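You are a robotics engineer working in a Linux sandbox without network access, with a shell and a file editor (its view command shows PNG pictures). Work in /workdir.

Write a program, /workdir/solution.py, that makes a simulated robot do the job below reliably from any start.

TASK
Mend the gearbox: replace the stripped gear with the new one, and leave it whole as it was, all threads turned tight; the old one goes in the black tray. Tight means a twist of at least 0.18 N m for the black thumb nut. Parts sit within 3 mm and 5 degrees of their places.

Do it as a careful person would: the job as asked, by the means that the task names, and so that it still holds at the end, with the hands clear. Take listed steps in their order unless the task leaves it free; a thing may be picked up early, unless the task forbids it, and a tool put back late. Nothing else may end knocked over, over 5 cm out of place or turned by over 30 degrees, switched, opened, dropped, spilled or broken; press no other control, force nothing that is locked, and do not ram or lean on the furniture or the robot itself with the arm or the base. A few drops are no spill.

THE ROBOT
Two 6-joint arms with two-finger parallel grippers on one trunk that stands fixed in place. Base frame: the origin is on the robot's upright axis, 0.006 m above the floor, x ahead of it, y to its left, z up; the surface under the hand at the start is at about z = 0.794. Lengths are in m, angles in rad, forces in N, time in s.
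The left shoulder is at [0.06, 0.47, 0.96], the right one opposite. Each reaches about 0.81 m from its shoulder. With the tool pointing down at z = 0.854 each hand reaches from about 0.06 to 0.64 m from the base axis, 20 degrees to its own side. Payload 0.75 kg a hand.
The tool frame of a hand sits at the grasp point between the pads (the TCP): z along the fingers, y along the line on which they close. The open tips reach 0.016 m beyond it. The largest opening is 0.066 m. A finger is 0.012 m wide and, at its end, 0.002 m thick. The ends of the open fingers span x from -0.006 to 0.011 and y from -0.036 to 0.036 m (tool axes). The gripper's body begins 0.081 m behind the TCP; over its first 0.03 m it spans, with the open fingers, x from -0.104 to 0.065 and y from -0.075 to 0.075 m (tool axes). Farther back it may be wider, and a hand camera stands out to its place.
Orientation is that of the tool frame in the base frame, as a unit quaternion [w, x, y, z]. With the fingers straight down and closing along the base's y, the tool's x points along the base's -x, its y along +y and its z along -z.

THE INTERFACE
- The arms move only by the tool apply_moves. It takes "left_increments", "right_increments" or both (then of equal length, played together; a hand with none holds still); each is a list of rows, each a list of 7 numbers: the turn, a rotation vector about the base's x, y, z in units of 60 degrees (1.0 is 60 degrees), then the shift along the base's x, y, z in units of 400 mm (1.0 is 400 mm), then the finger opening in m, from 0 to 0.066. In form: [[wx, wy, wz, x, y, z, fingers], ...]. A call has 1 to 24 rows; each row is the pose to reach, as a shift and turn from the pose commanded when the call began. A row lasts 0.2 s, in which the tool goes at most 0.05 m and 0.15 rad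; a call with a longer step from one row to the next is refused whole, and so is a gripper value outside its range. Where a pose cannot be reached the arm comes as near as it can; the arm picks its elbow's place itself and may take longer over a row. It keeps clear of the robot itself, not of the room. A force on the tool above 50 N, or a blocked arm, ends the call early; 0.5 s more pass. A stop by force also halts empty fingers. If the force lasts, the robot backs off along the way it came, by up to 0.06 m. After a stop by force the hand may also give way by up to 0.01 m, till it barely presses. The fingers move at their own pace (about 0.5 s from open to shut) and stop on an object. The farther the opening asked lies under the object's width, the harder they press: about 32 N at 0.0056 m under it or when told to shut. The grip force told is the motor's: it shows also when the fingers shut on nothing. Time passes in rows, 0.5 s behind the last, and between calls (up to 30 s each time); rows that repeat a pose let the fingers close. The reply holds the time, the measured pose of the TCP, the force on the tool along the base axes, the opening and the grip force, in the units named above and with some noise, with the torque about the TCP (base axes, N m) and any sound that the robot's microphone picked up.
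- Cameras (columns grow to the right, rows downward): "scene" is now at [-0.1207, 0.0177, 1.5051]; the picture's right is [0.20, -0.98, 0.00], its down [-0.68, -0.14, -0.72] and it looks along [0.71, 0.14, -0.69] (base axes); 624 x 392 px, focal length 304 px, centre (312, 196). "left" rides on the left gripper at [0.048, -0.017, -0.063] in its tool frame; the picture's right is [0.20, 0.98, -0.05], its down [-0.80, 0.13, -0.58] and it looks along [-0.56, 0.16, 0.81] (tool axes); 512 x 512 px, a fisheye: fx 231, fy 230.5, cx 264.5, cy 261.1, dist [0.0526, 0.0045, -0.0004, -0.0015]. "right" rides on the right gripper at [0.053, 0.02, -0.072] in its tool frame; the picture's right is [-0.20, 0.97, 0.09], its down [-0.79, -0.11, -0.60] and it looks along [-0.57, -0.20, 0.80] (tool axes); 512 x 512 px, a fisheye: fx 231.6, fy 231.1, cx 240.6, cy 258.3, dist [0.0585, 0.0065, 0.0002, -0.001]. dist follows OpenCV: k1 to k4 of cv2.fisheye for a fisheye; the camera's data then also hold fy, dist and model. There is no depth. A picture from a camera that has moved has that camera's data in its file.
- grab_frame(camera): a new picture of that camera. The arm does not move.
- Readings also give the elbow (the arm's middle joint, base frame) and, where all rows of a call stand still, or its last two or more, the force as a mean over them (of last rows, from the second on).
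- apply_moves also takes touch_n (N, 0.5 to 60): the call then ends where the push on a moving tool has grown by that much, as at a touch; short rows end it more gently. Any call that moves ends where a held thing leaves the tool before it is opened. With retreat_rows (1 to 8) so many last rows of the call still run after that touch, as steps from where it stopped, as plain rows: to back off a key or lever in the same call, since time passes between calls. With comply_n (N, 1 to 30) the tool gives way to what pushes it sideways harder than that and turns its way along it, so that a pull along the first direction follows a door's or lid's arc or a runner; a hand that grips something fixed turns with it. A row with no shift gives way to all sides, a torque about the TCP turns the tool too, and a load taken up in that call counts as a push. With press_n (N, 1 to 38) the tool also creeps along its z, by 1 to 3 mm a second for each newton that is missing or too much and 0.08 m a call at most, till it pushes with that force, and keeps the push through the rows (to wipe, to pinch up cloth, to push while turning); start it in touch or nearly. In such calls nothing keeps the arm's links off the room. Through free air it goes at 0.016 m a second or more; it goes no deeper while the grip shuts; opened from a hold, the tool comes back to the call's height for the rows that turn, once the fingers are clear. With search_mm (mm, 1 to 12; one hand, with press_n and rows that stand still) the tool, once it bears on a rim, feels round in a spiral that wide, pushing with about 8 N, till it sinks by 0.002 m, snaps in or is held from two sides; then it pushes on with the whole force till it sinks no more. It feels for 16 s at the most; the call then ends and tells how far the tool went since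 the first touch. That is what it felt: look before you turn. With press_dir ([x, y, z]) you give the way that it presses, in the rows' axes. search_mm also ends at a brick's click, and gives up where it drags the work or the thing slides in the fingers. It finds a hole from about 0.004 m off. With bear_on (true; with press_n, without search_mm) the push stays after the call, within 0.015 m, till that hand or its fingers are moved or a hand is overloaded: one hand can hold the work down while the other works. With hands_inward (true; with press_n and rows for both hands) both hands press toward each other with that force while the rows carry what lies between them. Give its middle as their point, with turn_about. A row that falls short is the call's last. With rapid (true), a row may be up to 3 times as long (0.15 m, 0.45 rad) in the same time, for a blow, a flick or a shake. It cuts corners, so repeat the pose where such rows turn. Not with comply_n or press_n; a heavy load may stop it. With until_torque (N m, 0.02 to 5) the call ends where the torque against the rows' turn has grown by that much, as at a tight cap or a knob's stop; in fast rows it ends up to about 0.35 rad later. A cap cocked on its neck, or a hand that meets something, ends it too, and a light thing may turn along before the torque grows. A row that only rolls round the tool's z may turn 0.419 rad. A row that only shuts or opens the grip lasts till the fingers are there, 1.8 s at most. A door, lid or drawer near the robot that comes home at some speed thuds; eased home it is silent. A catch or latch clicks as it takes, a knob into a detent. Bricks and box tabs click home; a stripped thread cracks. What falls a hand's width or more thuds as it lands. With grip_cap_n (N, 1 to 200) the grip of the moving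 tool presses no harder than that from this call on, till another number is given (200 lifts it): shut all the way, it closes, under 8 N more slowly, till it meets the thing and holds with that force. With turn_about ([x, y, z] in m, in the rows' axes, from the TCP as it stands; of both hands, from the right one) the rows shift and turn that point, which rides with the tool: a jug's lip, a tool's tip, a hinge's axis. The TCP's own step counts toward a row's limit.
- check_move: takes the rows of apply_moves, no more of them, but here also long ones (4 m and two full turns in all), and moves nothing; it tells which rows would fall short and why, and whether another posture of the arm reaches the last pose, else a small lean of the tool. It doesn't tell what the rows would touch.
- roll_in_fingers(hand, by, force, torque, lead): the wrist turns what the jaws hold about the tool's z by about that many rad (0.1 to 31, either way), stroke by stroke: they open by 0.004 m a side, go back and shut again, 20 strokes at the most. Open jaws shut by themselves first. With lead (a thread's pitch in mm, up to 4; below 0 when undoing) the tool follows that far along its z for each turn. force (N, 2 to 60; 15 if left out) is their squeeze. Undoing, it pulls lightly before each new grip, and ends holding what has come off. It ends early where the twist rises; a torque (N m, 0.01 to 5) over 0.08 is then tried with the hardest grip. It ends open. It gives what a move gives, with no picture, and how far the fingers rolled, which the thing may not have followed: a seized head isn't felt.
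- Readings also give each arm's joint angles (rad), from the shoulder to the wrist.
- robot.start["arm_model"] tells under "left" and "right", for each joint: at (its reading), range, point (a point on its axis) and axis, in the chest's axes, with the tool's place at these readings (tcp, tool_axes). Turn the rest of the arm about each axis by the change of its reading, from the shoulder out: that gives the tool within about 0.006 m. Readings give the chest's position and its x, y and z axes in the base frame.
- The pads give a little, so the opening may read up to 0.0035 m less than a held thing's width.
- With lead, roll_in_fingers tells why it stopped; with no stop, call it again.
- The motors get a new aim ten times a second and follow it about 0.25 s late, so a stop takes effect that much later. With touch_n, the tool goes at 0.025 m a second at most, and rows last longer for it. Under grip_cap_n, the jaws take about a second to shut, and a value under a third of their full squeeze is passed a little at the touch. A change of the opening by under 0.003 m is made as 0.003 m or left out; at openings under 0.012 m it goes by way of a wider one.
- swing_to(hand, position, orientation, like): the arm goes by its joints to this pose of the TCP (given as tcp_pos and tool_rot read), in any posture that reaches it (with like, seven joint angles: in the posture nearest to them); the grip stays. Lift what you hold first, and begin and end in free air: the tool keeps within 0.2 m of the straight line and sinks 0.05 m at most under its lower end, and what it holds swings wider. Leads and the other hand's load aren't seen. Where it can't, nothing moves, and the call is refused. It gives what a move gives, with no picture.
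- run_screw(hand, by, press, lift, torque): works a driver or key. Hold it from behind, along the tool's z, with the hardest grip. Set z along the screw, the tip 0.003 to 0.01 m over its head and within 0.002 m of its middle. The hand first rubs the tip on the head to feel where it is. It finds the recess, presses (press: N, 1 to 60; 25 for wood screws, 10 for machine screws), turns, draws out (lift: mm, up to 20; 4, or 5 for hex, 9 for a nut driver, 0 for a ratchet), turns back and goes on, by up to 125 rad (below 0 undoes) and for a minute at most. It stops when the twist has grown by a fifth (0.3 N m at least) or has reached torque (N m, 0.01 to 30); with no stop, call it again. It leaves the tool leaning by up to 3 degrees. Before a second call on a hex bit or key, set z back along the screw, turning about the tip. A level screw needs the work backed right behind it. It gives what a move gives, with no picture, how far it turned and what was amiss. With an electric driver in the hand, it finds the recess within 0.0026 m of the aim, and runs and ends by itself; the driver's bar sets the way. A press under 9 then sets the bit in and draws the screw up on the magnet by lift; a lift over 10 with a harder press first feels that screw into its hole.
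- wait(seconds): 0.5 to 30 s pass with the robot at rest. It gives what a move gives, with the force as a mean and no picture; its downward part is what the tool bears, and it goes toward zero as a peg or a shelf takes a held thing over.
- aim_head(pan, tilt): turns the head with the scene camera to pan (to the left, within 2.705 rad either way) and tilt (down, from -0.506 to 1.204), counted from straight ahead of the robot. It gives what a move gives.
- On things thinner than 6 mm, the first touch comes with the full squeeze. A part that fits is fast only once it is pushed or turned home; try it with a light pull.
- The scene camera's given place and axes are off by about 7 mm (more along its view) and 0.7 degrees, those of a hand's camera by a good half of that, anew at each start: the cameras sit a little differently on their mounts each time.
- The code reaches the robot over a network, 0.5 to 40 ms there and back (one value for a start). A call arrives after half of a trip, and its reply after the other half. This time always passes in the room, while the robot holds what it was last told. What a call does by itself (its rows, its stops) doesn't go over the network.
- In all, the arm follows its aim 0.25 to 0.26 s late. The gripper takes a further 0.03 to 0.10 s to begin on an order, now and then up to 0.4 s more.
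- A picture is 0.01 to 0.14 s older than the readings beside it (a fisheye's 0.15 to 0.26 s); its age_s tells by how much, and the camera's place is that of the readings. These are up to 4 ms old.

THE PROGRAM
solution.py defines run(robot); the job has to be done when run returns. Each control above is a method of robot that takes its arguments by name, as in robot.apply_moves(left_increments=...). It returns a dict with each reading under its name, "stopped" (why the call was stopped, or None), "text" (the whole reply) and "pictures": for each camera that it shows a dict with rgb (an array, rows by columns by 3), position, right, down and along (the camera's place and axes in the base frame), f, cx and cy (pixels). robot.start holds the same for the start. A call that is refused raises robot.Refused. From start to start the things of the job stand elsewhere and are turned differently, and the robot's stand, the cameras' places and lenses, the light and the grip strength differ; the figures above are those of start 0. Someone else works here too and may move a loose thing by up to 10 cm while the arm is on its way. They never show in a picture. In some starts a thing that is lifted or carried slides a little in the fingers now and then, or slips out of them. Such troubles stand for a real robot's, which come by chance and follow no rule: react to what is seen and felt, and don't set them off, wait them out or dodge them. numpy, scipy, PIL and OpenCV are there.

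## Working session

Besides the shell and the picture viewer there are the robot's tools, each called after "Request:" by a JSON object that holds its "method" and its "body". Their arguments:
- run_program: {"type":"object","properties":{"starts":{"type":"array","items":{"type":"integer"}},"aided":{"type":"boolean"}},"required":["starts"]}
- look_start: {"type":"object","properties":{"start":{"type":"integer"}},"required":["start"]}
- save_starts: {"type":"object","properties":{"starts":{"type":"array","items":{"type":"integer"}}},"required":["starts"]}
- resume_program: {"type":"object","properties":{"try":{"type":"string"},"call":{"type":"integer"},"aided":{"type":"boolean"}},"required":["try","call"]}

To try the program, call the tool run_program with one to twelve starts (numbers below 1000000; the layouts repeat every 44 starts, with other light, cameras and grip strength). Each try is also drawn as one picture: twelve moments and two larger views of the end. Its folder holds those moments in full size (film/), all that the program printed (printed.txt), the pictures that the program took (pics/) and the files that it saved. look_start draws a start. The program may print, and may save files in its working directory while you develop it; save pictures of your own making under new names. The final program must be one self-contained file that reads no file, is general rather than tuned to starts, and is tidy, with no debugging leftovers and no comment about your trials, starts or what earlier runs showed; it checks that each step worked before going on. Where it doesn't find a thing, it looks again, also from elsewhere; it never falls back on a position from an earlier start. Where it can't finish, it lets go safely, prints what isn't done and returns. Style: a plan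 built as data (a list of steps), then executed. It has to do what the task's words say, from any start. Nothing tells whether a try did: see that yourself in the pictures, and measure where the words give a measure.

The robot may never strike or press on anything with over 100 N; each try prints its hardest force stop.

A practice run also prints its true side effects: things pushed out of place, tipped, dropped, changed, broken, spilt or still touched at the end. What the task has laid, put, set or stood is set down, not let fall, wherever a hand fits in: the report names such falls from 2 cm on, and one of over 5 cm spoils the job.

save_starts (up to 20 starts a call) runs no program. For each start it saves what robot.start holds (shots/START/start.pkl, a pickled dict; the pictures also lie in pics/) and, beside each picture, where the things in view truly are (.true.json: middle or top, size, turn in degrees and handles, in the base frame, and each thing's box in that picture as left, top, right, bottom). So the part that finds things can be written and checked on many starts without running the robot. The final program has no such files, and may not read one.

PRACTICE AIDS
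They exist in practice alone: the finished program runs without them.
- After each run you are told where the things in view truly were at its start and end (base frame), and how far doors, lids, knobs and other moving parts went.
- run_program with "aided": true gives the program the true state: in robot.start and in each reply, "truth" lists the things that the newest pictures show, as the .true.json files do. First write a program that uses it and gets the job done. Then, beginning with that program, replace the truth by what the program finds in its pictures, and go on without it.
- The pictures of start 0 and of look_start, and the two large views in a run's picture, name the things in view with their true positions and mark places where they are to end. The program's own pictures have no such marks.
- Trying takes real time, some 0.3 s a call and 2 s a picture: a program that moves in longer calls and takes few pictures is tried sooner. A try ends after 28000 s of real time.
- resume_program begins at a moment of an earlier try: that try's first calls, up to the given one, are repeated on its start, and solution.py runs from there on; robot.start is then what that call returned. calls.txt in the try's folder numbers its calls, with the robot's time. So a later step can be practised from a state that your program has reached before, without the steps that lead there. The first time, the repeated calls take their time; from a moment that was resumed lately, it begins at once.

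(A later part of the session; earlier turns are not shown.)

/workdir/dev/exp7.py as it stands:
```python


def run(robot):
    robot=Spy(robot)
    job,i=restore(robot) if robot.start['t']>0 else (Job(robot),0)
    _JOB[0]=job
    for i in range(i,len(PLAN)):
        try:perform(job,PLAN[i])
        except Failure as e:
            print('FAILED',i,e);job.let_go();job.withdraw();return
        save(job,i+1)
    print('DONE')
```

```bash
cd /workdir && sed -n 250,480p src/j_skills.py
```

```text
            self.look(arm)
            if not self.tracked:
                raise Mishap("the gearbox is not where it was")
            arm.reach(shifted(world.box @ grip, height * UP), 1.2 * MM, 2 * MM, length=0.03)
        arm.grip(0)
        self.check_grip(arm, case)
        grip, sag = inv(world.box) @ arm.pose, arm.sag
        for _ in range(30):
            miss = gap(target @ grip, arm.pose)
            left = max(norm(miss[:2]) / 0.009, abs(miss[5]) / 0.06)
            note("dragging", miss * 1000, (arm.sag - sag) * 1000)
            if left < 0.5 or abs(arm.sag - sag).max() > 0.3:
                break
            miss[[0, 1, 5]] /= max(left, 1)
            arm.go(moved(arm.pose, miss), pace=0.004)
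            arm.relax()
        arm.ease(sag)
        arm.grip(WIDE)
        pose = arm.pose @ inv(grip)
        world.state[[0, 1, 3]] = *pose[:2, 3], yaw_of(pose)
        self.seek_box(arm)
        note("dragged", gap(target, world.box) * 1000, truth=world)

    def draw_near(self):
        """Slides the gearbox nearer if the arms would be at full stretch over its nuts."""
        planner = self.planner
        for _ in range(2):
            stands, now = planner.slid(self.world.case), planner.stretch(self.world.box[None])[0]
            if now < 4 + planner.stretch(stands.poses[[stands.costs.argmin()]])[0]:
                break
            self.drag(stands)

    def slide_home(self):
        """Slides the gearbox back to where it stood."""
        for _ in range(3):
            miss = gap(self.home, self.world.box)
            if norm(miss[:2]) < 0.03 and abs(miss[5]) < 0.3:
                return
            self.drag(self.planner.slid(self.world.case, self.home))
        raise Failure("the gearbox does not slide back")

    # ------------------------------------------------------------ nuts

    def watch(self, arm, nut):
        """How far a gripped nut stands above its seat, by a new picture."""
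        world, before = self.world, self.world.box
        world.loosen()
        self.check_hold(arm, nut, STRAIN)
        if not self.tracked or abs(gap(world.box, before)[5]) > 0.1:
            self.weight = min(self.weight + 2, 7)
            raise Mishap(f"the gearbox moved with the {nut.name}")
        note("nut", round(self.raised_by(nut) * 1000, 2), arm.opening, self.leeway(arm, nut) * 1000)
        return self.raised_by(nut)

    def leeway(self, arm, nut):
        """How far the fingertips are above the cover."""
        return (arm.pose - self.world.seat(nut))[2, 3] - TIP

    def seize(self, arm, nut, roll, force):
        """Grips a nut on its stud afresh, with the wrist rolled to this angle."""
        world = self.world
        place = world.seat(nut)[:3, 3] + UP * np.clip(self.raised_by(nut), 0, nut.free * world.size + MM)
        tcp = place + self.planner.grip(nut)[:3, 3]
        world.assign(nut, world, level(place))
        arm.grip(self.planner.opening(nut) + 4 * MM)
        if self.leeway(arm, nut) < 3.5 * MM or norm(arm.pose[:2, 3] - tcp[:2]) > 3 * MM:
            arm.go(shifted(arm.pose, 0.015 * UP), arm.upright(tcp + 0.012 * UP), pace=0.008)
        arm.roll(roll)
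        if not arm.reach(arm.upright(tcp), 0.8 * MM, 1.5 * MM):
            raise Mishap(f"the fingers do not get round the {nut.name}")
        arm.grip(0, force)
        world.assign(nut, arm, level(place, yaw_of(arm.pose) + np.pi))
        self.check_grip(arm, nut)

    def straddle(self, nut):
        """Brings open fingers down on both sides of a nut on its stud; gives the arm."""
        world, grip = self.world, self.planner.grip(nut)
        arm = self.nearest(world.seat(nut)[:3, 3])
        arm.jaws = self.planner.opening(nut)
        world.assign(nut, world, self.planner.best(arm, self.planner.present(nut), grip, arm.jaws)[1])
        self.travel(arm, shifted(world.pose(nut) @ grip, 0.03 * UP))
        self.sight(arm, nut)
        arm.go(shifted(world.pose(nut) @ grip, 2 * MM * UP), pace=0.012)
        return arm

    def crack(self, arm, nut):
        """Begins to undo a gripped nut in small steps; True if it then turns freely."""
        arm.push(self.weight)
        for _ in range(4):
            arm.roll(arm.aim[5] + 0.17 * arm.undoing)
            twist = arm.twist
            self.watch(arm, nut)
            note("crack", twist, arm.twist)
            if min(twist, arm.twist) > -LOOSE:
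                arm.push(0)
                return True
        return False

    def tug(self, arm, nut):
        """Pulls lightly on a gripped nut; True if it comes off its stud."""
        low = self.raised_by(nut)
        for least in (1 * MM, 2 * MM, 3 * MM):
            arm.push(-1.5)
            height = self.watch(arm, nut)
            if height > min(low + 4 * MM, nut.free * self.world.size + 2.5 * MM):
                return True
            if height < low + least:
                break
        arm.push(1)
        return False

    def unscrew(self, nut):
        """Turns a nut off its stud and lays it aside."""
        world = self.world
        if nut.holder is not world:
            return
        self.draw_near()
        self.planner.book()
        arm = self.straddle(nut)
        loose = False
        for stroke in range(18):
            self.seize(arm, nut, -STROKE * arm.undoing, 15 if loose else SQUEEZE)
            loose = loose or self.crack(arm, nut)
            if not loose:
                continue
            arm.roll(STROKE * arm.undoing)
            if (self.watch(arm, nut) > 3.5 * MM or stroke > 6) and self.tug(arm, nut):
                break
        else:
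            raise Mishap(f"the {nut.name} does not come off")
        arm.grip(0)
        arm.go(shifted(arm.pose, 0.01 * UP), pace=0.005)
        self.check_hold(arm, nut)
        self.set_down(arm, nut, self.planner.aside(nut))

    def start_thread(self, nut):
        """Sets a nut on its stud and gives it a first turn; gives the arm."""
        world = self.world
        arm = self.fetch(nut, self.planner.seat)
        self.travel(arm, shifted(self.stand(arm, nut, self.planner.seat(nut)), 0.03 * UP) @ inv(nut.local))
        arm.roll(STROKE * arm.undoing)
        self.insert(arm, nut, level(world.seat(nut)[:3, 3], yaw_of(world.pose(nut))), nut.free * world.size + SEATED)
        if self.leeway(arm, nut) > 3 * MM:
            arm.push(0.5)
            arm.roll(-STROKE * arm.undoing)
        self.watch(arm, nut)
        return arm

    def wind(self, arm):
        """Turns a gripped nut on in steps, small ones once it resists; gives the greatest twist that it stood."""
        arm.push(self.weight)
        resisted, twists = 0.0, [0.0, 0.0]
        while arm.aim[5] * arm.undoing > 0.3 - ROLL_MOST and resisted < 0.44 and np.mean(twists[-3:]) < FIRM:
            resists = max(twists[-2:]) > LOOSE
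            step = 0.05 if resists or len(twists) < 4 else 0.25
            resisted = (resisted + step) * resists
            arm.roll(arm.aim[5] - step * arm.undoing)
            twists.append(arm.twist)
        note("twist", len(twists), *twists[-14:], arm.opening)
        arm.roll(arm.angles[5])
        return np.convolve(twists, np.ones(3) / 3).max() - FRICTION

    def screw_on(self, nut):
        """Screws a nut onto its stud till it has stood more than a tight twist in at least two grips."""
        world = self.world
        self.draw_near()
        fresh = nut.holder is not world
        arm = self.start_thread(nut) if fresh else self.straddle(nut)
        proof = 0.0
        for stroke in range(15):
            briskly = fresh and stroke < 3 and self.raised_by(nut) > 2 * MM
            self.seize(arm, nut, STROKE * arm.undoing, 18 if briskly else SQUEEZE)
            if briskly:
                arm.push(1)
                arm.roll(-STROKE * arm.undoing)
            twist = 0.0 if briskly else self.wind(arm)
            if self.watch(arm, nut) < SEATED and self.leeway(arm, nut) > 1.5 * MM:
                proof += np.clip((twist - TIGHT) / 0.08, 0, 1)
            if proof >= 2:
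                break
        self.release(arm, nut, world)
        if self.raised_by(nut) > 4 * MM:
            self.unscrew(nut)
            raise Mishap(f"the thread of the {nut.name} has not taken")
        self.check_seat(arm, nut, 1.3 * MM)
        if proof < 2:
            raise Mishap(f"the {nut.name} does not get tight")

    # ------------------------------------------------------------ after a mishap

    def let_go(self):
        """Frees the hands. A part that is still held stays where it has a support, or is laid aside."""
        world = self.world
        for arm in world.arms:
            arm.take(self.robot.wait(seconds=0.5))
            for part in [part for part in world.parts if part.holder is arm]:
                pose = world.pose(part)
                reach = part.free * world.size + (MM if part in world.nuts else -2 * MM)
                borne = norm((pose - world.seat(part))[:2, 3]) < 6 * MM and self.raised_by(part) < reach
                note("letgo", part.name, arm.opening, borne, pose[:3, 3] * 1000)
                if arm.opening > 4 * MM and not borne and pose[2, 3] > world.table + 8 * MM:
                    self.lower(arm, part, self.stand(arm, part, self.planner.aside(part)), 0.02)
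                else:
                    self.release(arm, part, world if borne else None)
            if not arm.jaws:
                arm.grip(WIDE)
            self.rise(arm)

    def recover(self, parts):
        """Frees the hands and finds the gearbox and these parts again."""
        world = self.world
        touched = any(world.room(apply(arm.pose, (0, 0, TIP)), world.parts + world.trays) < 0.01 for arm in world.arms)
        self.let_go()
        if self.home is None:
            return
        last = world.box
        arm, shot = self.seek_box()
        if not touched and norm((world.box - last)[:2, 3]) > 0.02:
            self.home = moved(self.home, gap(world.box, last))  # someone else has moved it
        for part in parts:
            guesses = [shifted(world.seat(part), UP * height) for height in np.arange(0, part.free, 4 * MM)]
            share, pose = world.locate(arm, [shot], part, guesses, np.maximum(part.slack or 0, THREADED))
            if share > (GOOD if part.holder is world else SURE):
                world.assign(part, world, pose)
            else:
                world.assign(part, None)
                self.seek(part)
```

```bash
cd /workdir && cat dbg.sh && rm -f dev/resume.txt; ./dbg.sh && python -c "import ast;ast.parse(open('solution.py').read());print('ok')" && cat dev/exp7.py dev/exp8.py && cat dev/note.py && cat dev/e_rum.py
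```

```text
#!/bin/bash
cd /workdir; ./build.sh src/z_plan.py dev/note.py dev/exp7.py "$@"; python3 -m pyflakes solution.py 2>/dev/null | grep -v redefinition
```

```bash
cd /workdir && python -c "import ast;ast.parse(open('solution.py').read());print('ok')" ; cat dev/exp7.py dev/exp8.py ; cat dev/note.py ; cat dev/e_rum.py; cat dev/off.py
```

```text
ok


def run(robot):
    robot=Spy(robot)
    job,i=restore(robot) if robot.start['t']>0 else (Job(robot),0)
    _JOB[0]=job
    for i in range(i,len(PLAN)):
        try:perform(job,PLAN[i])
        except Failure as e:
            print('FAILED',i,e);job.let_go();job.withdraw();return
        save(job,i+1)
    print('DONE')


def true_of(part):
    pos=part.local[:3,3]
    key={'cover':'cover','rod':'pusher rod','green gear':'green','new gear':'new','stripped gear':'stripped'}.get(part.name,'nut')
    c=[t for n,t in _T.items() if key in n]
    return min(c,key=lambda t:norm(t['centre']-pos))
def run(robot):
    robot=Spy(robot);job,i=restore(robot);_JOB[0]=job;w=job.world;pl=job.planner
    note('NAMES',[t['name'] for t in robot.grab_frame(camera='scene')['truth']])
    for part,where in [(w.nuts[0],'ttt'),(w.nuts[1],'ttt'),(w.rod,'ttb'),(w.new,'ttt'),(w.green,'ttb'),(w.cover,'b')]:
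        for j,mode in enumerate(where):
            try:
                home=part.local[:3,3].copy()
                choice=pl.choose(part,pl.seat(part));arm=choice.arm;job.pick(part,choice);job.rise(arm)
                if mode=='b':
                    job.travel(arm,job.raised(shifted(job.stand(arm,part,pl.seat(part)),(-.012,.02,0))@inv(part.local)));way=np.zeros(3)
                else:
                    tgt=job.stand(arm,part,pl.aside(part))[:3,3];way=unit((w.box[:3,3]-tgt)*[1,1,0])*.05*(j!=0)
                    job.travel(arm,job.raised(shifted(arm.pose,(tgt-w.pose(part)[:3,3])*[1,1,0]-way)))
                def hook(a):
                    for row in a[arm.side+'_increments'][2:]:row[6]=pl.opening(part)
                Spy.hook=hook;w.assign(part,None);part.local=shifted(part.local,way)
                try:arm.go(*[shifted(arm.pose,way*k/2) for k in(1,2,3,4)])
                except Mishap:pass
                Spy.hook=None;arm.grip(WIDE);part.local[2,3]=w.table
                for turn in(0,2.1):job.view(part.local[:3,3],.19,turn,arm=arm)
                t=true_of(part);note('DROP',part.name,mode,j,t['name'],t['centre'],t['foot_top_z'],t['tilt'],'moved',(t['centre']-part.local[:3,3])*1000)
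                part.local=level((*t['centre'][:2],w.table),yaw_of(part.local))
                for turn in(2.1,0):s=job.view(np.array(t['centre']),.12,turn,arm=arm)
                if t['tilt']>10 or mode=='b' or not job.spot(*s,part):break
            except Mishap as e:
                note('MISHAP',e);Spy.hook=None;job.let_go();break
import pickle,os,time as _time
np.set_printoptions(precision=1,suppress=True,linewidth=200)
_LOG=[];_T={};_TN=[None]
_NAMES={'cover':'red gearbox cover','rod':'orange pusher rod','white tray':'white spares tray'}
def note(*a,fit=None,truth=None):
    a=[round(float(x),4 if abs(x)<.1 else 2) if isinstance(x,(float,np.floating)) else x for x in a]
    if fit is not None:
        view,things,_=fit.scene(fit.x)[0];pts=[]
        for (s,pose),(P,E,N,W,_) in zip(things,fit.matches[0]):
            p=view.project(apply(pose,P));pts.append(np.c_[p,(abs(((p-E)*N).sum(1))<1.2)&(W>.2)])
        with open('fits.pkl','ab') as f: pickle.dump((Spy.n,a[:2],np.vstack(pts).astype('f4'),[t[1] for t in things]),f)
    if truth is not None and _TN[0]:
        for t in _TN[0]:
            if t['name']=='gearbox' and 'centre' in t: a+=['TRUE box',t['centre'],t['yaw'],t['tilt'],'err',(truth.state[:2]-t['centre'][:2])*1000,round((truth.table-t['foot_top_z'][0])*1000,1),round(np.degrees(wrap(truth.state[3]))-t['yaw'],1),round(truth.size,3)]
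    with open('log.txt','a') as f: print(f'[{Spy.n}]',*a,file=f)
def tr(*names):
    note('TRUTH',[(t['name'],t['centre'],t['foot_top_z'],t['yaw'],t['tilt']) for t in _TN[0] or [] if 'centre' in t and any(n in t['name'] for n in names)])
class Spy:
    n=0;hook=None
    def __init__(s,r): s.r=r;s.start=r.start;s.Refused=r.Refused;s.last=r.start;s.see(r.start)
    def see(s,r):
        _TN[0]=r.get('truth');_T.update({t['name']:t for t in r.get('truth') or [] if 'centre' in t})
    def __getattr__(s,k):
        def f(**a):
            if k=='apply_moves' and Spy.hook: Spy.hook(a)
            r=getattr(s.r,k)(**a);Spy.n+=1
            if k=='grab_frame': s.see(r);dump_state(Spy.n,a['camera'])
            else:
                s.last=r
                ex=[l for l in r['text'].split('\n') if not l.startswith(('t:','left_','right_','chest','head ','left joints allow','right joints allow','stops so far','hardest press','stopped in row'))]
                if ex or r['stopped']: note('REPLY',k,r['stopped'],ex)
            with open('calls.pkl','ab') as fh: pickle.dump((Spy.n,k,a,{x:y for x,y in r.items() if x!='pictures'}),fh)
            return r
        return f
_ARM=('aim','sag','band','jaws','resting','bracket','told','angles','opening','jacobian','flicked')
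def save(job,i):
    w=job.world
    for a in w.arms:a.take(job.robot.wait(seconds=.5)) if a is w.arms[0] else a.take(w.arms[0].reply)
    def h(p): return None if p.holder is None else 'w' if p.holder is w else w.arms.index(p.holder)
    d=dict(i=i,n=Spy.n,start=job.robot.start,state=w.state.copy(),cov=w.covariance,arms=[{k:getattr(a,k) for k in _ARM} for a in w.arms],
        parts=[(h(p),p.local,p.seat) for p in w.parts+w.trays],bench=job.planner.bench.__dict__ if job.planner else None,T=_T,
        job={k:v for k,v in job.__dict__.items() if isinstance(v,(np.ndarray,float,int,bool))},booked=[p.booked for p in w.parts])
    pickle.dump(d,open(f'ck{i}.pkl','wb'));note('CHECKPOINT',i,'call',Spy.n,'t',w.arms[0].reply['t'],'cpu',round(_time.process_time()))
def restore(robot):
    """the checkpoint whose time is that of robot.start, from the run named in /workdir/dev/resume.txt"""
    run,i=open('/workdir/dev/resume.txt').read().split();d=pickle.load(open(f'/workdir/runs/{run}/ck{i}.pkl','rb'))
    now=robot.start;robot.start=d['start'];job=Job(robot);w=job.world;Spy.n=d['n'];_T.update(d['T'])
    w.state[:]=d['state'];w.covariance=d['cov'];job.__dict__.update(d['job'])
    for a,v in zip(w.arms,d['arms']):a.__dict__.update(v);a.take(now)
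    for p,(h,l,s) in zip(w.parts+w.trays,d['parts']):p.holder=None if h is None else w if h=='w' else w.arms[h];p.local=l;p.seat=s
    for p,b in zip(w.parts,d.get('booked',[])):p.booked=b
    b=Bench.__new__(Bench);b.__dict__.update(d['bench']);b.from_bulk=b.depth(b.from_clutter>-b.BULKY)-b.BULKY;job.planner=Planner(w,b)
    return job,d['i']
_JOB=[None]
def dump_state(n,camera):
    job=_JOB[0]
    if job is None: return
    w=job.world
    def h(p): return None if p.holder is None else 'w' if p.holder is w else w.arms.index(p.holder)
    import traceback
    d=dict(n=n,camera=camera,state=w.state.copy(),cov=w.covariance,arms=[{k:getattr(a,k) for k in _ARM} for a in w.arms],parts=[(h(p),p.local,p.seat) for p in w.parts+w.trays],booked=[p.booked for p in w.parts],
        stack=[f.name for f in traceback.extract_stack()][:-2])
    with open('states.pkl','ab') as f: pickle.dump(d,f)
from off import *
import time
from multiprocessing import Pool
CASES=[('024_start140',n,i) for ns,i in [((402,405),0),((445,448,452,456),1),((486,523),3),((562,565,568,571),3),((610,649,687,690,694,698),6),((771,814,817,821,825),4),((817,821),3)] for n in ns]+[('022_start6',360,1),('023_start136',590,2),('023_start136',596,2)]
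def near(run,n):return min((m for m,k,a,r in stream(f'/workdir/runs/{run}/calls.pkl') if k=='grab_frame'),key=lambda m:abs(m-n))
def true(run,n,p,pos):
    key={'cover':'cover','rod':'pusher rod','green gear':'green','new gear':'new','stripped gear':'stripped'}.get(p.name,'nut')
    c=[t for m,k,a,r in stream(f'/workdir/runs/{run}/calls.pkl') if m==n for t in r.get('truth') or [] if key in t['name'] and 'centre' in t]
    return min(c,key=lambda t:norm(t['centre']-pos)) if c else None
def report(run,n,p,share,pose):
    if pose is None:return f'{n} {p.name[:5]} none'
    c=apply(pose,UP*p.height/2);t=true(run,n,p,c)
    return f"{n} {p.name[:5]} s{share:.2f} tilt {np.degrees(np.arccos(pose[2,2])):.0f}"+(f"/{t['tilt']} e{((c-t['centre'])*1e3).round()}" if t else f' {c.round(3)}')
def one(c):
    run,n,i=c;n,job,arm,shot,T,st=sit(run,near(run,n));w=job.world;p=w.parts[i];w.assign(p,None);t0=time.process_time()
    lib.note=lambda *a,**k:0
    share,pose=w.rummage(arm,shot,p,apply(arm.pose,(0,0,.1)));o=report(run,n,p,share,pose)+f' {time.process_time()-t0:.0f}s';im=[np.zeros((200,200,3),'u1')]
    lib.note=lambda *a,fit=None,**k:im.append(draw(fit,0,100 if p.round else 200,2 if p.round else 1))
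    if pose is not None:w.locate(arm,[shot],p,[pose],TUMBLED,(2,))
    return o,im[-1]
if __name__=='__main__':
    R=Pool(2).map(one,CASES,1);print(' | '.join(r[0] for r in R));mont([r[1] for r in R],7,labels=[r[0][:30] for r in R])
"""situations(run) yields (n, job, arm, shot, truth, stack) for every picture, with the job as it was before that picture was used"""
from lib import *
import lib
def situations(run,ns=None,want=None):
    d=f'/workdir/runs/{run}';ck=pickle.load(open(sorted(glob.glob(d+'/ck*.pkl'))[0],'rb'))
    job=Job(Fake(ck['start']));w=job.world
    b=Bench.__new__(Bench);b.__dict__.update(ck['bench']);b.from_bulk=b.depth(b.from_clutter>-b.BULKY)-b.BULKY;job.planner=Planner(w,b);job.__dict__.update(ck['job'])
    T={n:{t['name']:t for t in r.get('truth') or [] if 'centre' in t} for n,k,a,r in stream(d+'/calls.pkl') if k=='grab_frame'}
    for s in stream(d+'/states.pkl'):
        if ns is not None and s['n'] not in ns: continue
        w.state[:]=s['state'];w.covariance=s['cov']
        for a,v in zip(w.arms,s['arms']):a.__dict__.update(v)
        for p,(h,l,_) in zip(w.parts+w.trays,s['parts']):p.holder=None if h is None else w if h=='w' else w.arms[h];p.local=l
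        for p,b in zip(w.parts,s['booked']):p.booked=b
        arm=([a for a in w.arms if a.side==s['camera']]+[None])[0]
        if want and not want(job,arm,s['stack']):continue
        view=View(picture(run,s['n']))
        yield s['n'],job,arm,Shot(view,arm.angles,arm.opening) if arm else view,T[s['n']],s['stack']
def sit(run,n): return next(situations(run,[n]))
```

Request:
{"method": "run_program", "body": {"starts": [141,142,143,145,146,147,148,149]}}

```text
start 141: the program ran to its end; ended at 1186 s after 1037 calls; force stops 0; side effects: none; picture: runs/025_start141/film.png
truly, at the start (base frame, m): gearbox middle [0.354, 0.109, 0.825], turned -118.0 degrees; blue gear middle [0.375, 0.138, 0.818], turned -118.0 degrees; new gear middle [0.36, 0.3, 0.809], turned 163.0 degrees; green gear middle [0.351, 0.092, 0.832], turned -118.0 degrees; orange pusher rod middle [0.321, 0.067, 0.835], turned -118.0 degrees; red gearbox cover middle [0.354, 0.109, 0.843], turned -118.0 degrees; black thumb nut middle [0.366, 0.171, 0.854], turned 105.0 degrees; black thumb nut middle [0.343, 0.051, 0.853], turned 72.0 degrees; stripped gear middle [0.363, 0.115, 0.825], turned -118.0 degrees; black tray top [0.317, -0.054, 0.801], turned -95.0 degrees; black tray middle [0.317, -0.054, 0.808], turned -95.0 degrees; white spares tray middle [0.375, 0.286, 0.802], turned -95.0 degrees; gearbox leaflet middle [0.365, 0.645, 0.929], turned -90.0 degrees; yellow pack main plug middle [0.614, 0.411, 0.804], turned 70.0 degrees; charge current dial middle [0.655, 0.246, 0.832], turned to 141.7 degrees (shut 0.0, open 250.0); dart magazine middle [0.623, -0.052, 0.81], turned -97.0 degrees
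truly, at the end (base frame, m): gearbox middle [0.347, 0.117, 0.825], turned -118.0 degrees; blue gear middle [0.368, 0.145, 0.818], turned -118.0 degrees; new gear middle [0.356, 0.122, 0.825], turned 72.0 degrees; green gear middle [0.344, 0.099, 0.832], turned -104.0 degrees; orange pusher rod middle [0.314, 0.074, 0.835], turned -118.0 degrees; red gearbox cover middle [0.347, 0.116, 0.843], turned -118.0 degrees; black thumb nut middle [0.359, 0.178, 0.852], turned 62.0 degrees; black thumb nut middle [0.336, 0.058, 0.852], turned -5.0 degrees; stripped gear middle [0.314, -0.049, 0.809], turned -70.0 degrees; black tray top [0.317, -0.054, 0.801], turned -95.0 degrees; gearbox leaflet middle [0.365, 0.645, 0.929], turned -90.0 degrees; white spares tray middle [0.375, 0.286, 0.802], turned -95.0 degrees
truly, parts that move: charge current dial turns from 0 (shut) to 250 (open) degrees: 141.7 at the start, 141.7 to 141.7 on the way, 141.7 at the end; upper feed lip turns from 0 (shut) to 10 (open) degrees: -0 at the start, -0 to -0 on the way, -0 at the end; magazine follower slides from 0 (shut) to 65 (open) mm: -0 at the start, -0 to -0 on the way, -0 at the end; charger start button slides from 0 (shut) to 2 (open) mm: -0 at the start, -0 to -0 on the way, -0 at the end; left flywheel turns from 0 (shut) to 360 (open) degrees: 0 at the start, 0 to 0 on the way, 0 at the end; battery type switch slides from 0 (shut) to 6 (open) mm: 0 at the start, 0 to 0 on the way, 0 at the end; right flywheel turns from 0 (shut) to 360 (open) degrees: 0 at the start, 0 to 0 on the way, 0 at the end
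DONE

start 142: the program ran to its end; ended at 1362 s after 1127 calls; force stops 0; side effects: none; picture: runs/025_start142/film.png
truly, at the start (base frame, m): gearbox middle [0.431, -0.034, 0.825], turned -148.0 degrees; blue gear middle [0.464, -0.021, 0.819], turned -148.0 degrees; new gear middle [0.456, 0.2, 0.81], turned 109.0 degrees; green gear middle [0.42, -0.048, 0.832], turned -148.0 degrees; orange pusher rod middle [0.383, -0.054, 0.835], turned -148.0 degrees; red gearbox cover middle [0.431, -0.034, 0.843], turned -148.0 degrees; black thumb nut middle [0.472, 0.012, 0.853], turned 18.0 degrees; black thumb nut middle [0.393, -0.079, 0.853], turned 20.0 degrees; stripped gear middle [0.442, -0.034, 0.825], turned -148.0 degrees; black tray top [0.419, -0.279, 0.801], turned -110.0 degrees; black tray middle [0.419, -0.279, 0.809], turned -110.0 degrees; white spares tray middle [0.46, 0.181, 0.803], turned -111.0 degrees; dart magazine middle [0.671, -0.217, 0.812], turned -101.0 degrees; gearbox leaflet middle [0.464, 0.473, 0.93], turned -98.0 degrees; upper feed lip middle [0.734, -0.229, 0.82], turned to -0.0 degrees (shut 0.0, open 10.0); left flywheel middle [0.63, -0.468, 0.846], turned to 0.0 degrees (shut 0.0, open 360.0)
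truly, at the end (base frame, m): gearbox middle [0.417, -0.004, 0.825], turned 88.0 degrees; blue gear middle [0.411, -0.039, 0.819], turned 88.0 degrees; new gear middle [0.411, -0.013, 0.825], turned 154.0 degrees; green gear middle [0.412, 0.013, 0.832], turned 78.0 degrees; orange pusher rod middle [0.427, 0.047, 0.835], turned 89.0 degrees; red gearbox cover middle [0.417, -0.004, 0.843], turned 88.0 degrees; black thumb nut middle [0.433, -0.064, 0.852], turned -3.0 degrees; black thumb nut middle [0.467, -0.186, 0.804], turned 73.0 degrees; stripped gear middle [0.414, -0.282, 0.81], turned -147.0 degrees; black tray top [0.42, -0.279, 0.801], turned -110.0 degrees; gearbox leaflet middle [0.464, 0.473, 0.93], turned -98.0 degrees; black tray middle [0.42, -0.279, 0.809], turned -110.0 degrees
truly, parts that move: upper feed lip turns from 0 (shut) to 10 (open) degrees: -0 at the start, -0 to -0 on the way, -0 at the end; left flywheel turns from 0 (shut) to 360 (open) degrees: 0 at the start, 0 to 0 on the way, 0 at the end; charge current dial turns from 0 (shut) to 250 (open) degrees: 3.1 at the start, 3.1 to 3.1 on the way, 3.1 at the end; magazine follower slides from 0 (shut) to 66 (open) mm: -0 at the start, -0 to -0 on the way, -0 at the end; charger start button slides from 0 (shut) to 2 (open) mm: -0 at the start, -0 to -0 on the way, -0 at the end; right flywheel turns from 0 (shut) to 360 (open) degrees: 0 at the start, 0 to 0 on the way, 0 at the end; rev button slides from 0 (shut) to 2 (open) mm: -0 at the start, -0 to -0 on the way, -0 at the end; battery type switch slides from 0 (shut) to 6 (open) mm: 0 at the start, 0 to 0 on the way, 0 at the end
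screw on the first nut: the gearbox moved with the first nut
screw on the first nut: the gearbox moved with the first nut
screw on the first nut: the gearbox moved with the first nut
screw on the first nut: the gearbox moved with the first nut
screw on the first nut: the gearbox moved with the first nut
screw on the first nut: the gearbox moved with the first nut
FAILED 12 it went wrong 6 times

start 143: the program ran to its end; ended at 1258 s after 1083 calls; force stops 0; side effects: none; picture: runs/025_start143/film.png
truly, at the start (base frame, m): gearbox middle [0.425, 0.081, 0.825], turned -99.0 degrees; blue gear middle [0.437, 0.117, 0.819], turned -99.0 degrees; new gear middle [0.43, -0.14, 0.809], turned -85.0 degrees; green gear middle [0.428, 0.063, 0.832], turned -99.0 degrees; orange pusher rod middle [0.408, 0.03, 0.836], turned -99.0 degrees; red gearbox cover middle [0.425, 0.081, 0.844], turned -99.0 degrees; black thumb nut middle [0.416, 0.146, 0.854], turned 149.0 degrees; black thumb nut middle [0.434, 0.021, 0.855], turned 169.0 degrees; stripped gear middle [0.432, 0.09, 0.825], turned -99.0 degrees; black tray top [0.346, 0.288, 0.8], turned -83.0 degrees; black tray middle [0.346, 0.288, 0.808], turned -83.0 degrees; white spares tray middle [0.415, -0.153, 0.801], turned -91.0 degrees; charge current dial middle [0.665, 0.242, 0.831], turned to 101.6 degrees (shut 0.0, open 250.0); balance charger middle [0.683, 0.242, 0.813], turned -90.0 degrees; dart magazine middle [0.658, -0.057, 0.81], turned -92.0 degrees; yellow pack main plug middle [0.61, 0.403, 0.803], turned 74.0 degrees
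truly, at the end (base frame, m): gearbox middle [0.41, 0.094, 0.825], turned -98.0 degrees; blue gear middle [0.421, 0.13, 0.819], turned -99.0 degrees; new gear middle [0.417, 0.103, 0.825], turned -47.0 degrees; green gear middle [0.414, 0.076, 0.832], turned -82.0 degrees; orange pusher rod middle [0.394, 0.042, 0.836], turned -99.0 degrees; red gearbox cover middle [0.411, 0.095, 0.844], turned -98.0 degrees; black thumb nut middle [0.401, 0.158, 0.854], turned 168.0 degrees; black thumb nut middle [0.421, 0.034, 0.854], turned -90.0 degrees; stripped gear middle [0.341, 0.291, 0.809], turned -8.0 degrees; black tray top [0.345, 0.288, 0.8], turned -83.0 degrees; gearbox leaflet middle [0.347, 0.637, 0.929], turned -88.0 degrees; black tray middle [0.345, 0.288, 0.808], turned -83.0 degrees
truly, parts that move: charge current dial turns from 0 (shut) to 250 (open) degrees: 101.6 at the start, 101.6 to 101.6 on the way, 101.6 at the end; left flywheel turns from 0 (shut) to 360 (open) degrees: 0 at the start, 0 to 0 on the way, 0 at the end; rev button slides from 0 (shut) to 2 (open) mm: -0 at the start, -0 to -0 on the way, -0 at the end; magazine follower slides from 0 (shut) to 66 (open) mm: -0 at the start, -0 to -0 on the way, -0 at the end; upper feed lip turns from 0 (shut) to 10 (open) degrees: -0 at the start, -0 to -0 on the way, -0 at the end; charger start button slides from 0 (shut) to 2 (open) mm: -0 at the start, -0 to -0 on the way, -0 at the end; right flywheel turns from 0 (shut) to 360 (open) degrees: 0 at the start, 0 to 0 on the way, 0 at the end; battery type switch slides from 0 (shut) to 6 (open) mm: 0 at the start, 0 to 0 on the way, 0 at the end
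DONE

start 145: the program ran to its end; ended at 1331 s after 1122 calls; force stops 0; side effects: none; picture: runs/025_start145/film.png
truly, at the start (base frame, m): gearbox middle [0.417, -0.116, 0.828], turned -50.0 degrees; blue gear middle [0.397, -0.085, 0.821], turned -50.0 degrees; new gear middle [0.416, -0.296, 0.812], turned 33.0 degrees; green gear middle [0.432, -0.126, 0.835], turned -50.0 degrees; orange pusher rod middle [0.444, -0.163, 0.838], turned -50.0 degrees; red gearbox cover middle [0.417, -0.116, 0.847], turned -50.0 degrees; black thumb nut middle [0.363, -0.081, 0.856], turned -50.0 degrees; black thumb nut middle [0.468, -0.148, 0.857], turned -89.0 degrees; stripped gear middle [0.415, -0.105, 0.828], turned -50.0 degrees; black tray top [0.485, 0.108, 0.803], turned -98.0 degrees; white spares tray middle [0.398, -0.316, 0.804], turned -98.0 degrees; black tray middle [0.485, 0.108, 0.811], turned -98.0 degrees; dart magazine middle [0.688, -0.257, 0.814], turned -102.0 degrees; right flywheel middle [0.636, -0.547, 0.847], turned to 0.0 degrees (shut 0.0, open 360.0); upper feed lip middle [0.755, -0.272, 0.823], turned to -0.0 degrees (shut 0.0, open 10.0); torn foam dart middle [0.74, -0.364, 0.809], turned -45.0 degrees
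truly, at the end (base frame, m): gearbox middle [0.411, -0.127, 0.828], turned -43.0 degrees; blue gear middle [0.388, -0.098, 0.821], turned -43.0 degrees; new gear middle [0.408, -0.116, 0.828], turned 139.0 degrees; green gear middle [0.427, -0.135, 0.835], turned 58.0 degrees; orange pusher rod middle [0.444, -0.171, 0.838], turned -43.0 degrees; red gearbox cover middle [0.411, -0.127, 0.847], turned -43.0 degrees; black thumb nut middle [0.353, -0.098, 0.856], turned 66.0 degrees; black thumb nut middle [0.465, -0.153, 0.856], turned 81.0 degrees; stripped gear middle [0.481, 0.114, 0.812], turned -52.0 degrees; black tray top [0.485, 0.108, 0.803], turned -98.0 degrees; gearbox leaflet middle [0.492, 0.423, 0.932], turned -100.0 degrees; white spares tray middle [0.398, -0.315, 0.804], turned -98.0 degrees
truly, parts that move: right flywheel turns from 0 (shut) to 360 (open) degrees: 0 at the start, 0 to 0 on the way, 0 at the end; upper feed lip turns from 0 (shut) to 10 (open) degrees: -0 at the start, -0 to -0 on the way, -0 at the end; charge current dial turns from 0 (shut) to 250 (open) degrees: 83 at the start, 83 to 83 on the way, 83 at the end; charger start button slides from 0 (shut) to 2 (open) mm: -0 at the start, -0 to -0 on the way, -0 at the end; left flywheel turns from 0 (shut) to 360 (open) degrees: 0 at the start, 0 to 0 on the way, 0 at the end; rev button slides from 0 (shut) to 2 (open) mm: -0 at the start, -0 to -0 on the way, -0 at the end; magazine follower slides from 0 (shut) to 70 (open) mm: -0 at the start, -0 to -0 on the way, -0 at the end
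DONE

start 146: the program ran to its end; ended at 1229 s after 1042 calls; force stops 0; side effects: none; picture: runs/025_start146/film.png
truly, at the start (base frame, m): gearbox middle [0.374, -0.009, 0.825], turned -109.0 degrees; blue gear middle [0.393, 0.028, 0.818], turned -109.0 degrees; new gear middle [0.371, 0.201, 0.807], turned 55.0 degrees; green gear middle [0.374, -0.029, 0.833], turned -109.0 degrees; orange pusher rod middle [0.345, -0.062, 0.837], turned -109.0 degrees; red gearbox cover middle [0.374, -0.009, 0.846], turned -109.0 degrees; black thumb nut middle [0.377, 0.063, 0.857], turned 79.0 degrees; black thumb nut middle [0.372, -0.076, 0.857], turned -119.0 degrees; stripped gear middle [0.384, -0.001, 0.825], turned -109.0 degrees; black tray top [0.402, -0.181, 0.797], turned -79.0 degrees; black tray middle [0.402, -0.181, 0.805], turned -79.0 degrees; white spares tray middle [0.37, 0.183, 0.798], turned -71.0 degrees; dart magazine middle [0.632, -0.16, 0.807], turned -96.0 degrees; charge current dial middle [0.663, 0.138, 0.828], turned to 76.1 degrees (shut 0.0, open 250.0); gearbox leaflet middle [0.371, 0.499, 0.926], turned -87.0 degrees; yellow pack main plug middle [0.621, 0.303, 0.8], turned 70.0 degrees
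truly, at the end (base frame, m): gearbox middle [0.365, -0.011, 0.825], turned -108.0 degrees; blue gear middle [0.384, 0.026, 0.818], turned -109.0 degrees; new gear middle [0.374, -0.003, 0.825], turned -142.0 degrees; green gear middle [0.365, -0.031, 0.833], turned -111.0 degrees; orange pusher rod middle [0.336, -0.065, 0.837], turned -110.0 degrees; red gearbox cover middle [0.364, -0.011, 0.846], turned -109.0 degrees; black thumb nut middle [0.367, 0.06, 0.856], turned -39.0 degrees; black thumb nut middle [0.364, -0.079, 0.856], turned 104.0 degrees; stripped gear middle [0.399, -0.185, 0.807], turned -139.0 degrees; black tray top [0.402, -0.181, 0.797], turned -79.0 degrees; gearbox leaflet middle [0.371, 0.499, 0.926], turned -87.0 degrees
truly, parts that move: charge current dial turns from 0 (shut) to 250 (open) degrees: 76.1 at the start, 76.1 to 76.1 on the way, 76.1 at the end; upper feed lip turns from 0 (shut) to 10 (open) degrees: -0 at the start, -0 to -0 on the way, -0 at the end; left flywheel turns from 0 (shut) to 360 (open) degrees: 0 at the start, 0 to 0 on the way, 0 at the end; rev button slides from 0 (shut) to 2 (open) mm: -0 at the start, -0 to -0 on the way, -0 at the end; magazine follower slides from 0 (shut) to 66 (open) mm: -0 at the start, -0 to -0 on the way, -0 at the end; right flywheel turns from 0 (shut) to 360 (open) degrees: 0 at the start, 0 to 0 on the way, 0 at the end; charger start button slides from 0 (shut) to 2 (open) mm: -0 at the start, -0 to -0 on the way, -0 at the end
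DONE

start 147: the program ran to its end; ended at 1425 s after 1257 calls; force stops 0; side effects: none; picture: runs/025_start147/film.png
truly, at the start (base frame, m): gearbox middle [0.359, 0.032, 0.832], turned -69.0 degrees; blue gear middle [0.351, 0.072, 0.825], turned -69.0 degrees; new gear middle [0.34, 0.236, 0.814], turned -127.0 degrees; green gear middle [0.372, 0.016, 0.839], turned -69.0 degrees; orange pusher rod middle [0.371, -0.027, 0.843], turned -69.0 degrees; red gearbox cover middle [0.359, 0.032, 0.853], turned -69.0 degrees; black thumb nut middle [0.317, 0.088, 0.864], turned 47.0 degrees; black thumb nut middle [0.401, -0.02, 0.864], turned -94.0 degrees; stripped gear middle [0.361, 0.044, 0.832], turned -69.0 degrees; black tray top [0.353, -0.181, 0.804], turned -122.0 degrees; black tray middle [0.353, -0.181, 0.812], turned -122.0 degrees; white spares tray middle [0.331, 0.257, 0.805], turned -100.0 degrees; dart magazine middle [0.633, -0.14, 0.815], turned -99.0 degrees; charge current dial middle [0.676, 0.156, 0.835], turned to 178.4 degrees (shut 0.0, open 250.0); left flywheel middle [0.601, -0.393, 0.848], turned to 0.0 degrees (shut 0.0, open 360.0); yellow pack main plug middle [0.64, 0.323, 0.807], turned 67.0 degrees
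truly, at the end (base frame, m): gearbox middle [0.352, 0.022, 0.832], turned -70.0 degrees; blue gear middle [0.344, 0.062, 0.825], turned -70.0 degrees; new gear middle [0.354, 0.034, 0.832], turned 178.0 degrees; green gear middle [0.364, 0.007, 0.839], turned 167.0 degrees; orange pusher rod middle [0.362, -0.037, 0.843], turned -70.0 degrees; red gearbox cover middle [0.351, 0.023, 0.853], turned -70.0 degrees; black thumb nut middle [0.31, 0.079, 0.863], turned -180.0 degrees; black thumb nut middle [0.392, -0.03, 0.863], turned 53.0 degrees; stripped gear middle [0.347, -0.183, 0.814], turned -123.0 degrees; black tray top [0.353, -0.181, 0.804], turned -122.0 degrees; gearbox leaflet middle [0.402, 0.545, 0.933], turned -94.0 degrees; white spares tray middle [0.333, 0.255, 0.805], turned -100.0 degrees
truly, parts that move: charge current dial turns from 0 (shut) to 250 (open) degrees: 178.4 at the start, 178.4 to 178.4 on the way, 178.4 at the end; left flywheel turns from 0 (shut) to 360 (open) degrees: 0 at the start, 0 to 0 on the way, 0 at the end; upper feed lip turns from 0 (shut) to 10 (open) degrees: -0 at the start, -0 to -0 on the way, -0 at the end; charger start button slides from 0 (shut) to 2 (open) mm: -0 at the start, -0 to -0 on the way, -0 at the end; right flywheel turns from 0 (shut) to 360 (open) degrees: 0 at the start, 0 to 0 on the way, 0 at the end; rev button slides from 0 (shut) to 2 (open) mm: -0 at the start, -0 to -0 on the way, -0 at the end; magazine follower slides from 0 (shut) to 71 (open) mm: -0 at the start, -0 to -0 on the way, -0 at the end
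screw on the first nut: the first nut is not where it was
screw on the second nut: the fingers do not hold the second nut
DONE

start 148: the program ran to its end; ended at 1412 s after 1223 calls; force stops 0; side effects: pusher base hangs over the edge; picture: runs/025_start148/film.png
truly, at the start (base frame, m): gearbox middle [0.428, 0.103, 0.828], turned -67.0 degrees; blue gear middle [0.418, 0.143, 0.821], turned -67.0 degrees; new gear middle [0.365, 0.303, 0.809], turned 139.0 degrees; green gear middle [0.442, 0.087, 0.836], turned -67.0 degrees; orange pusher rod middle [0.442, 0.044, 0.839], turned -67.0 degrees; red gearbox cover middle [0.428, 0.103, 0.849], turned -67.0 degrees; black thumb nut middle [0.382, 0.158, 0.859], turned -67.0 degrees; black thumb nut middle [0.473, 0.051, 0.86], turned 51.0 degrees; stripped gear middle [0.43, 0.115, 0.828], turned -67.0 degrees; black tray top [0.407, -0.102, 0.8], turned -120.0 degrees; white spares tray middle [0.374, 0.301, 0.801], turned -111.0 degrees; black tray middle [0.407, -0.102, 0.807], turned -120.0 degrees; gearbox leaflet middle [0.428, 0.62, 0.928], turned -94.0 degrees; charge current dial middle [0.721, 0.256, 0.831], turned to 226.3 degrees (shut 0.0, open 250.0)
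truly, at the end (base frame, m): gearbox middle [0.293, 0.182, 0.826], turned 162.0 degrees; blue gear middle [0.33, 0.163, 0.82], turned 162.0 degrees; new gear middle [0.302, 0.173, 0.826], turned -46.0 degrees; green gear middle [0.273, 0.182, 0.833], turned 177.0 degrees; orange pusher rod middle [0.241, 0.211, 0.836], turned 162.0 degrees; red gearbox cover middle [0.293, 0.182, 0.847], turned 162.0 degrees; black thumb nut middle [0.364, 0.18, 0.859], turned -76.0 degrees; stripped gear middle [0.408, -0.102, 0.809], turned -39.0 degrees; black tray top [0.407, -0.102, 0.8], turned -120.0 degrees; gearbox leaflet middle [0.428, 0.62, 0.928], turned -94.0 degrees; white spares tray middle [0.374, 0.301, 0.801], turned -111.0 degrees
truly, parts that move: charge current dial turns from 0 (shut) to 250 (open) degrees: 226.3 at the start, 226.3 to 226.3 on the way, 226.3 at the end; upper feed lip turns from 0 (shut) to 10 (open) degrees: -0 at the start, -0 to -0 on the way, -0 at the end; magazine follower slides from 0 (shut) to 63 (open) mm: -0 at the start, -0 to -0 on the way, -0 at the end; left flywheel turns from 0 (shut) to 360 (open) degrees: 0 at the start, 0 to 0 on the way, 0 at the end; right flywheel turns from 0 (shut) to 360 (open) degrees: 0 at the start, 0 to 0 on the way, 0 at the end; rev button slides from 0 (shut) to 2 (open) mm: -0 at the start, -0 to -0 on the way, -0 at the end; charger start button slides from 0 (shut) to 2 (open) mm: -0 at the start, -0 to -0 on the way, -0 at the end; battery type switch slides from 0 (shut) to 6 (open) mm: 0 at the start, 0 to 0 on the way, 0 at the end
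screw on the first nut: the gearbox moved with the first nut
screw on the first nut: the gearbox moved with the first nut
screw on the first nut: the gearbox moved with the first nut
screw on the first nut: the gearbox moved with the first nut
screw on the first nut: the gearbox moved with the first nut
screw on the first nut: the gearbox moved with the first nut
FAILED 12 it went wrong 6 times

start 149: the program ran to its end; ended at 1356 s after 1179 calls; force stops 0; side effects: none; picture: runs/025_start149/film.png
truly, at the start (base frame, m): gearbox middle [0.396, 0.167, 0.831], turned -116.0 degrees; new gear middle [0.462, 0.318, 0.816], turned -36.0 degrees; green gear middle [0.394, 0.15, 0.838], turned -116.0 degrees; orange pusher rod middle [0.366, 0.124, 0.842], turned -116.0 degrees; red gearbox cover middle [0.396, 0.167, 0.85], turned -116.0 degrees; black thumb nut middle [0.406, 0.229, 0.859], turned -116.0 degrees; black thumb nut middle [0.388, 0.109, 0.859], turned 19.0 degrees; stripped gear middle [0.405, 0.173, 0.832], turned -116.0 degrees; black tray top [0.394, -0.008, 0.808], turned -85.0 degrees; black tray middle [0.394, -0.008, 0.815], turned -85.0 degrees; white spares tray middle [0.441, 0.337, 0.808], turned -89.0 degrees; gearbox leaflet middle [0.41, 0.643, 0.936], turned -87.0 degrees
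truly, at the end (base frame, m): gearbox middle [0.392, 0.169, 0.831], turned -116.0 degrees; new gear middle [0.402, 0.175, 0.832], turned -1.0 degrees; green gear middle [0.39, 0.151, 0.838], turned -100.0 degrees; orange pusher rod middle [0.361, 0.126, 0.842], turned -116.0 degrees; red gearbox cover middle [0.392, 0.169, 0.85], turned -116.0 degrees; black thumb nut middle [0.402, 0.23, 0.859], turned 135.0 degrees; black thumb nut middle [0.384, 0.11, 0.859], turned -53.0 degrees; stripped gear middle [0.393, -0.008, 0.816], turned 144.0 degrees; black tray top [0.394, -0.008, 0.808], turned -85.0 degrees; gearbox leaflet middle [0.41, 0.643, 0.936], turned -87.0 degrees; white spares tray middle [0.441, 0.337, 0.809], turned -89.0 degrees
truly, parts that move: charge current dial turns from 0 (shut) to 250 (open) degrees: 189.8 at the start, 189.8 to 189.8 on the way, 189.8 at the end; magazine follower slides from 0 (shut) to 68 (open) mm: -0 at the start, -0 to -0 on the way, -0 at the end; upper feed lip turns from 0 (shut) to 10 (open) degrees: -0 at the start, -0 to -0 on the way, -0 at the end; charger start button slides from 0 (shut) to 2 (open) mm: -0 at the start, -0 to -0 on the way, -0 at the end; left flywheel turns from 0 (shut) to 360 (open) degrees: 0 at the start, 0 to 0 on the way, 0 at the end; right flywheel turns from 0 (shut) to 360 (open) degrees: 0 at the start, 0 to 0 on the way, 0 at the end
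screw on the second nut: the second nut is not where it was
DONE
```

```bash
cd /workdir && cat dev/g.sh dev/ev.sh && cd dev && ./g.sh 025_start142 'CHECK|MISHAP|twist|crack' 220 | tail -32; ./g.sh 025_start148 'CHECK|MISHAP|twist|crack' 220 | tail -32
```

```text
#!/bin/bash
# g.sh run 'pattern' [width]
grep -E "^\[[0-9]+\] ($2)" /workdir/runs/$1/log.txt | sed 's/TRUE box//; s/  */ /g; s/\[ /[/g' | cut -c1-${3:-120}
#!/bin/bash
# ev.sh RUN a b [exclude]: log lines between calls
awk -v a=$2 -v b=$3 '{n=substr($1,2)+0; if(n>=a&&n<=b)print}' /workdir/runs/$1/log.txt | grep -vE "^\[[0-9]+\] (${4:-go|trim|reach|land|part|box}) " | sed 's/TRUE box//; s/  */ /g; s/\[ /[/g' | cut -c1-140
[55] CHECKPOINT 1 call 55 t 97.7 cpu 9
[108] crack -0.03 -0.02
[208] CHECKPOINT 2 call 208 t 297.7 cpu 16
[228] crack 0.0 0.01
[316] CHECKPOINT 3 call 316 t 451.9 cpu 20
[344] CHECKPOINT 4 call 344 t 483.3 cpu 21
[379] CHECKPOINT 5 call 379 t 521.0 cpu 23
[412] CHECKPOINT 6 call 412 t 560.8 cpu 24
[450] CHECKPOINT 7 call 450 t 604.4 cpu 25
[536] CHECKPOINT 8 call 536 t 708.3 cpu 28
[582] CHECKPOINT 9 call 582 t 760.1 cpu 30
[648] CHECKPOINT 10 call 648 t 842.8 cpu 32
[691] CHECKPOINT 11 call 691 t 887.2 cpu 34
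[763] CHECKPOINT 12 call 763 t 963.0 cpu 36
[871] twist 26 0.02 0.02 0.02 0.01 0.01 0.01 0.02 0.0 0.04 0.02 0.01 0.05 0.04 0.01 0.0216
[907] twist 26 0.0 0.02 0.02 -0.01 0.01 0.0 -0.02 0.01 0.0 0.03 0.01 0.0 0.03 0.05 0.0216
[944] twist 28 0.06 0.05 0.03 0.06 0.17 0.21 0.23 0.23 0.26 0.24 0.17 0.21 0.08 0.26 0.0216
[947] MISHAP the gearbox moved with the first nut
[980] twist 12 0.0 0.0 0.29 0.21 0.24 0.26 0.23 0.22 0.27 0.27 0.33 0.25 0.0216
[983] MISHAP the gearbox moved with the first nut
[1013] twist 12 0.0 0.0 0.18 0.31 0.31 0.28 0.32 0.27 0.3 0.32 0.21 0.3 0.0216
[1016] MISHAP the gearbox moved with the first nut
[1047] twist 12 0.0 0.0 0.31 0.3 0.27 0.31 0.28 0.31 0.28 0.28 0.35 0.31 0.0219
[1050] MISHAP the gearbox moved with the first nut
[1082] twist 12 0.0 0.0 0.21 0.21 0.35 0.27 0.34 0.34 0.29 0.31 0.36 0.39 0.0216
[1085] MISHAP the gearbox moved with the first nut
[1116] twist 12 0.0 0.0 0.28 0.29 0.33 0.33 0.31 0.34 0.34 0.31 0.31 0.34 0.0216
[1119] MISHAP the gearbox moved with the first nut
[48] CHECKPOINT 1 call 48 t 80.4 cpu 8
[86] crack -0.06 -0.03
[194] CHECKPOINT 2 call 194 t 266.8 cpu 14
[214] crack -0.1 -0.05
[339] CHECKPOINT 3 call 339 t 456.0 cpu 19
[367] CHECKPOINT 4 call 367 t 487.8 cpu 21
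[400] CHECKPOINT 5 call 400 t 524.3 cpu 22
[435] CHECKPOINT 6 call 435 t 566.1 cpu 24
[508] CHECKPOINT 7 call 508 t 651.7 cpu 27
[564] CHECKPOINT 8 call 564 t 713.6 cpu 29
[612] CHECKPOINT 9 call 612 t 764.2 cpu 31
[709] CHECKPOINT 10 call 709 t 875.1 cpu 34
[750] CHECKPOINT 11 call 750 t 915.6 cpu 35
[799] CHECKPOINT 12 call 799 t 964.5 cpu 38
[908] twist 26 0.01 0.03 0.02 0.02 0.03 0.04 0.03 -0.01 0.01 0.0 0.03 0.01 0.01 0.02 0.0254
[941] twist 26 0.01 0.01 0.05 0.06 0.03 0.01 0.03 0.04 0.04 0.03 0.05 0.06 0.01 0.05 0.0254
[974] twist 26 0.02 0.0 0.06 -0.01 -0.05 0.0 0.0 0.03 -0.02 0.0 0.02 0.03 -0.01 -0.01 0.0257
[1011] twist 30 0.0 0.0 0.02 0.12 0.23 0.24 0.27 0.24 0.29 0.18 0.31 0.29 0.31 0.25 0.0257
[1014] MISHAP the gearbox moved with the first nut
[1043] twist 12 0.0 0.0 0.24 0.19 0.24 0.28 0.31 0.29 0.25 0.29 0.28 0.28 0.0254
[1046] MISHAP the gearbox moved with the first nut
[1076] twist 12 0.0 0.0 0.29 0.28 0.32 0.27 0.33 0.3 0.27 0.29 0.31 0.32 0.0254
[1079] MISHAP the gearbox moved with the first nut
[1110] twist 12 0.0 0.0 0.29 0.27 0.35 0.26 0.31 0.2 0.25 0.17 0.24 0.29 0.0254
[1137] twist 13 0.0 0.0 0.12 0.16 0.3 0.29 0.36 0.36 0.29 0.25 0.16 0.23 0.24 0.0254
[1140] MISHAP the gearbox moved with the first nut
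[1177] twist 12 0.0 0.0 0.19 0.24 0.2 0.2 0.15 0.2 0.17 0.23 0.21 0.22 0.0254
[1180] MISHAP the gearbox moved with the first nut
[1213] twist 13 0.0 0.0 0.04 0.16 0.18 0.18 0.28 0.24 0.22 0.24 0.2 0.2 0.25 0.0254
[1216] MISHAP the gearbox moved with the first nut
```

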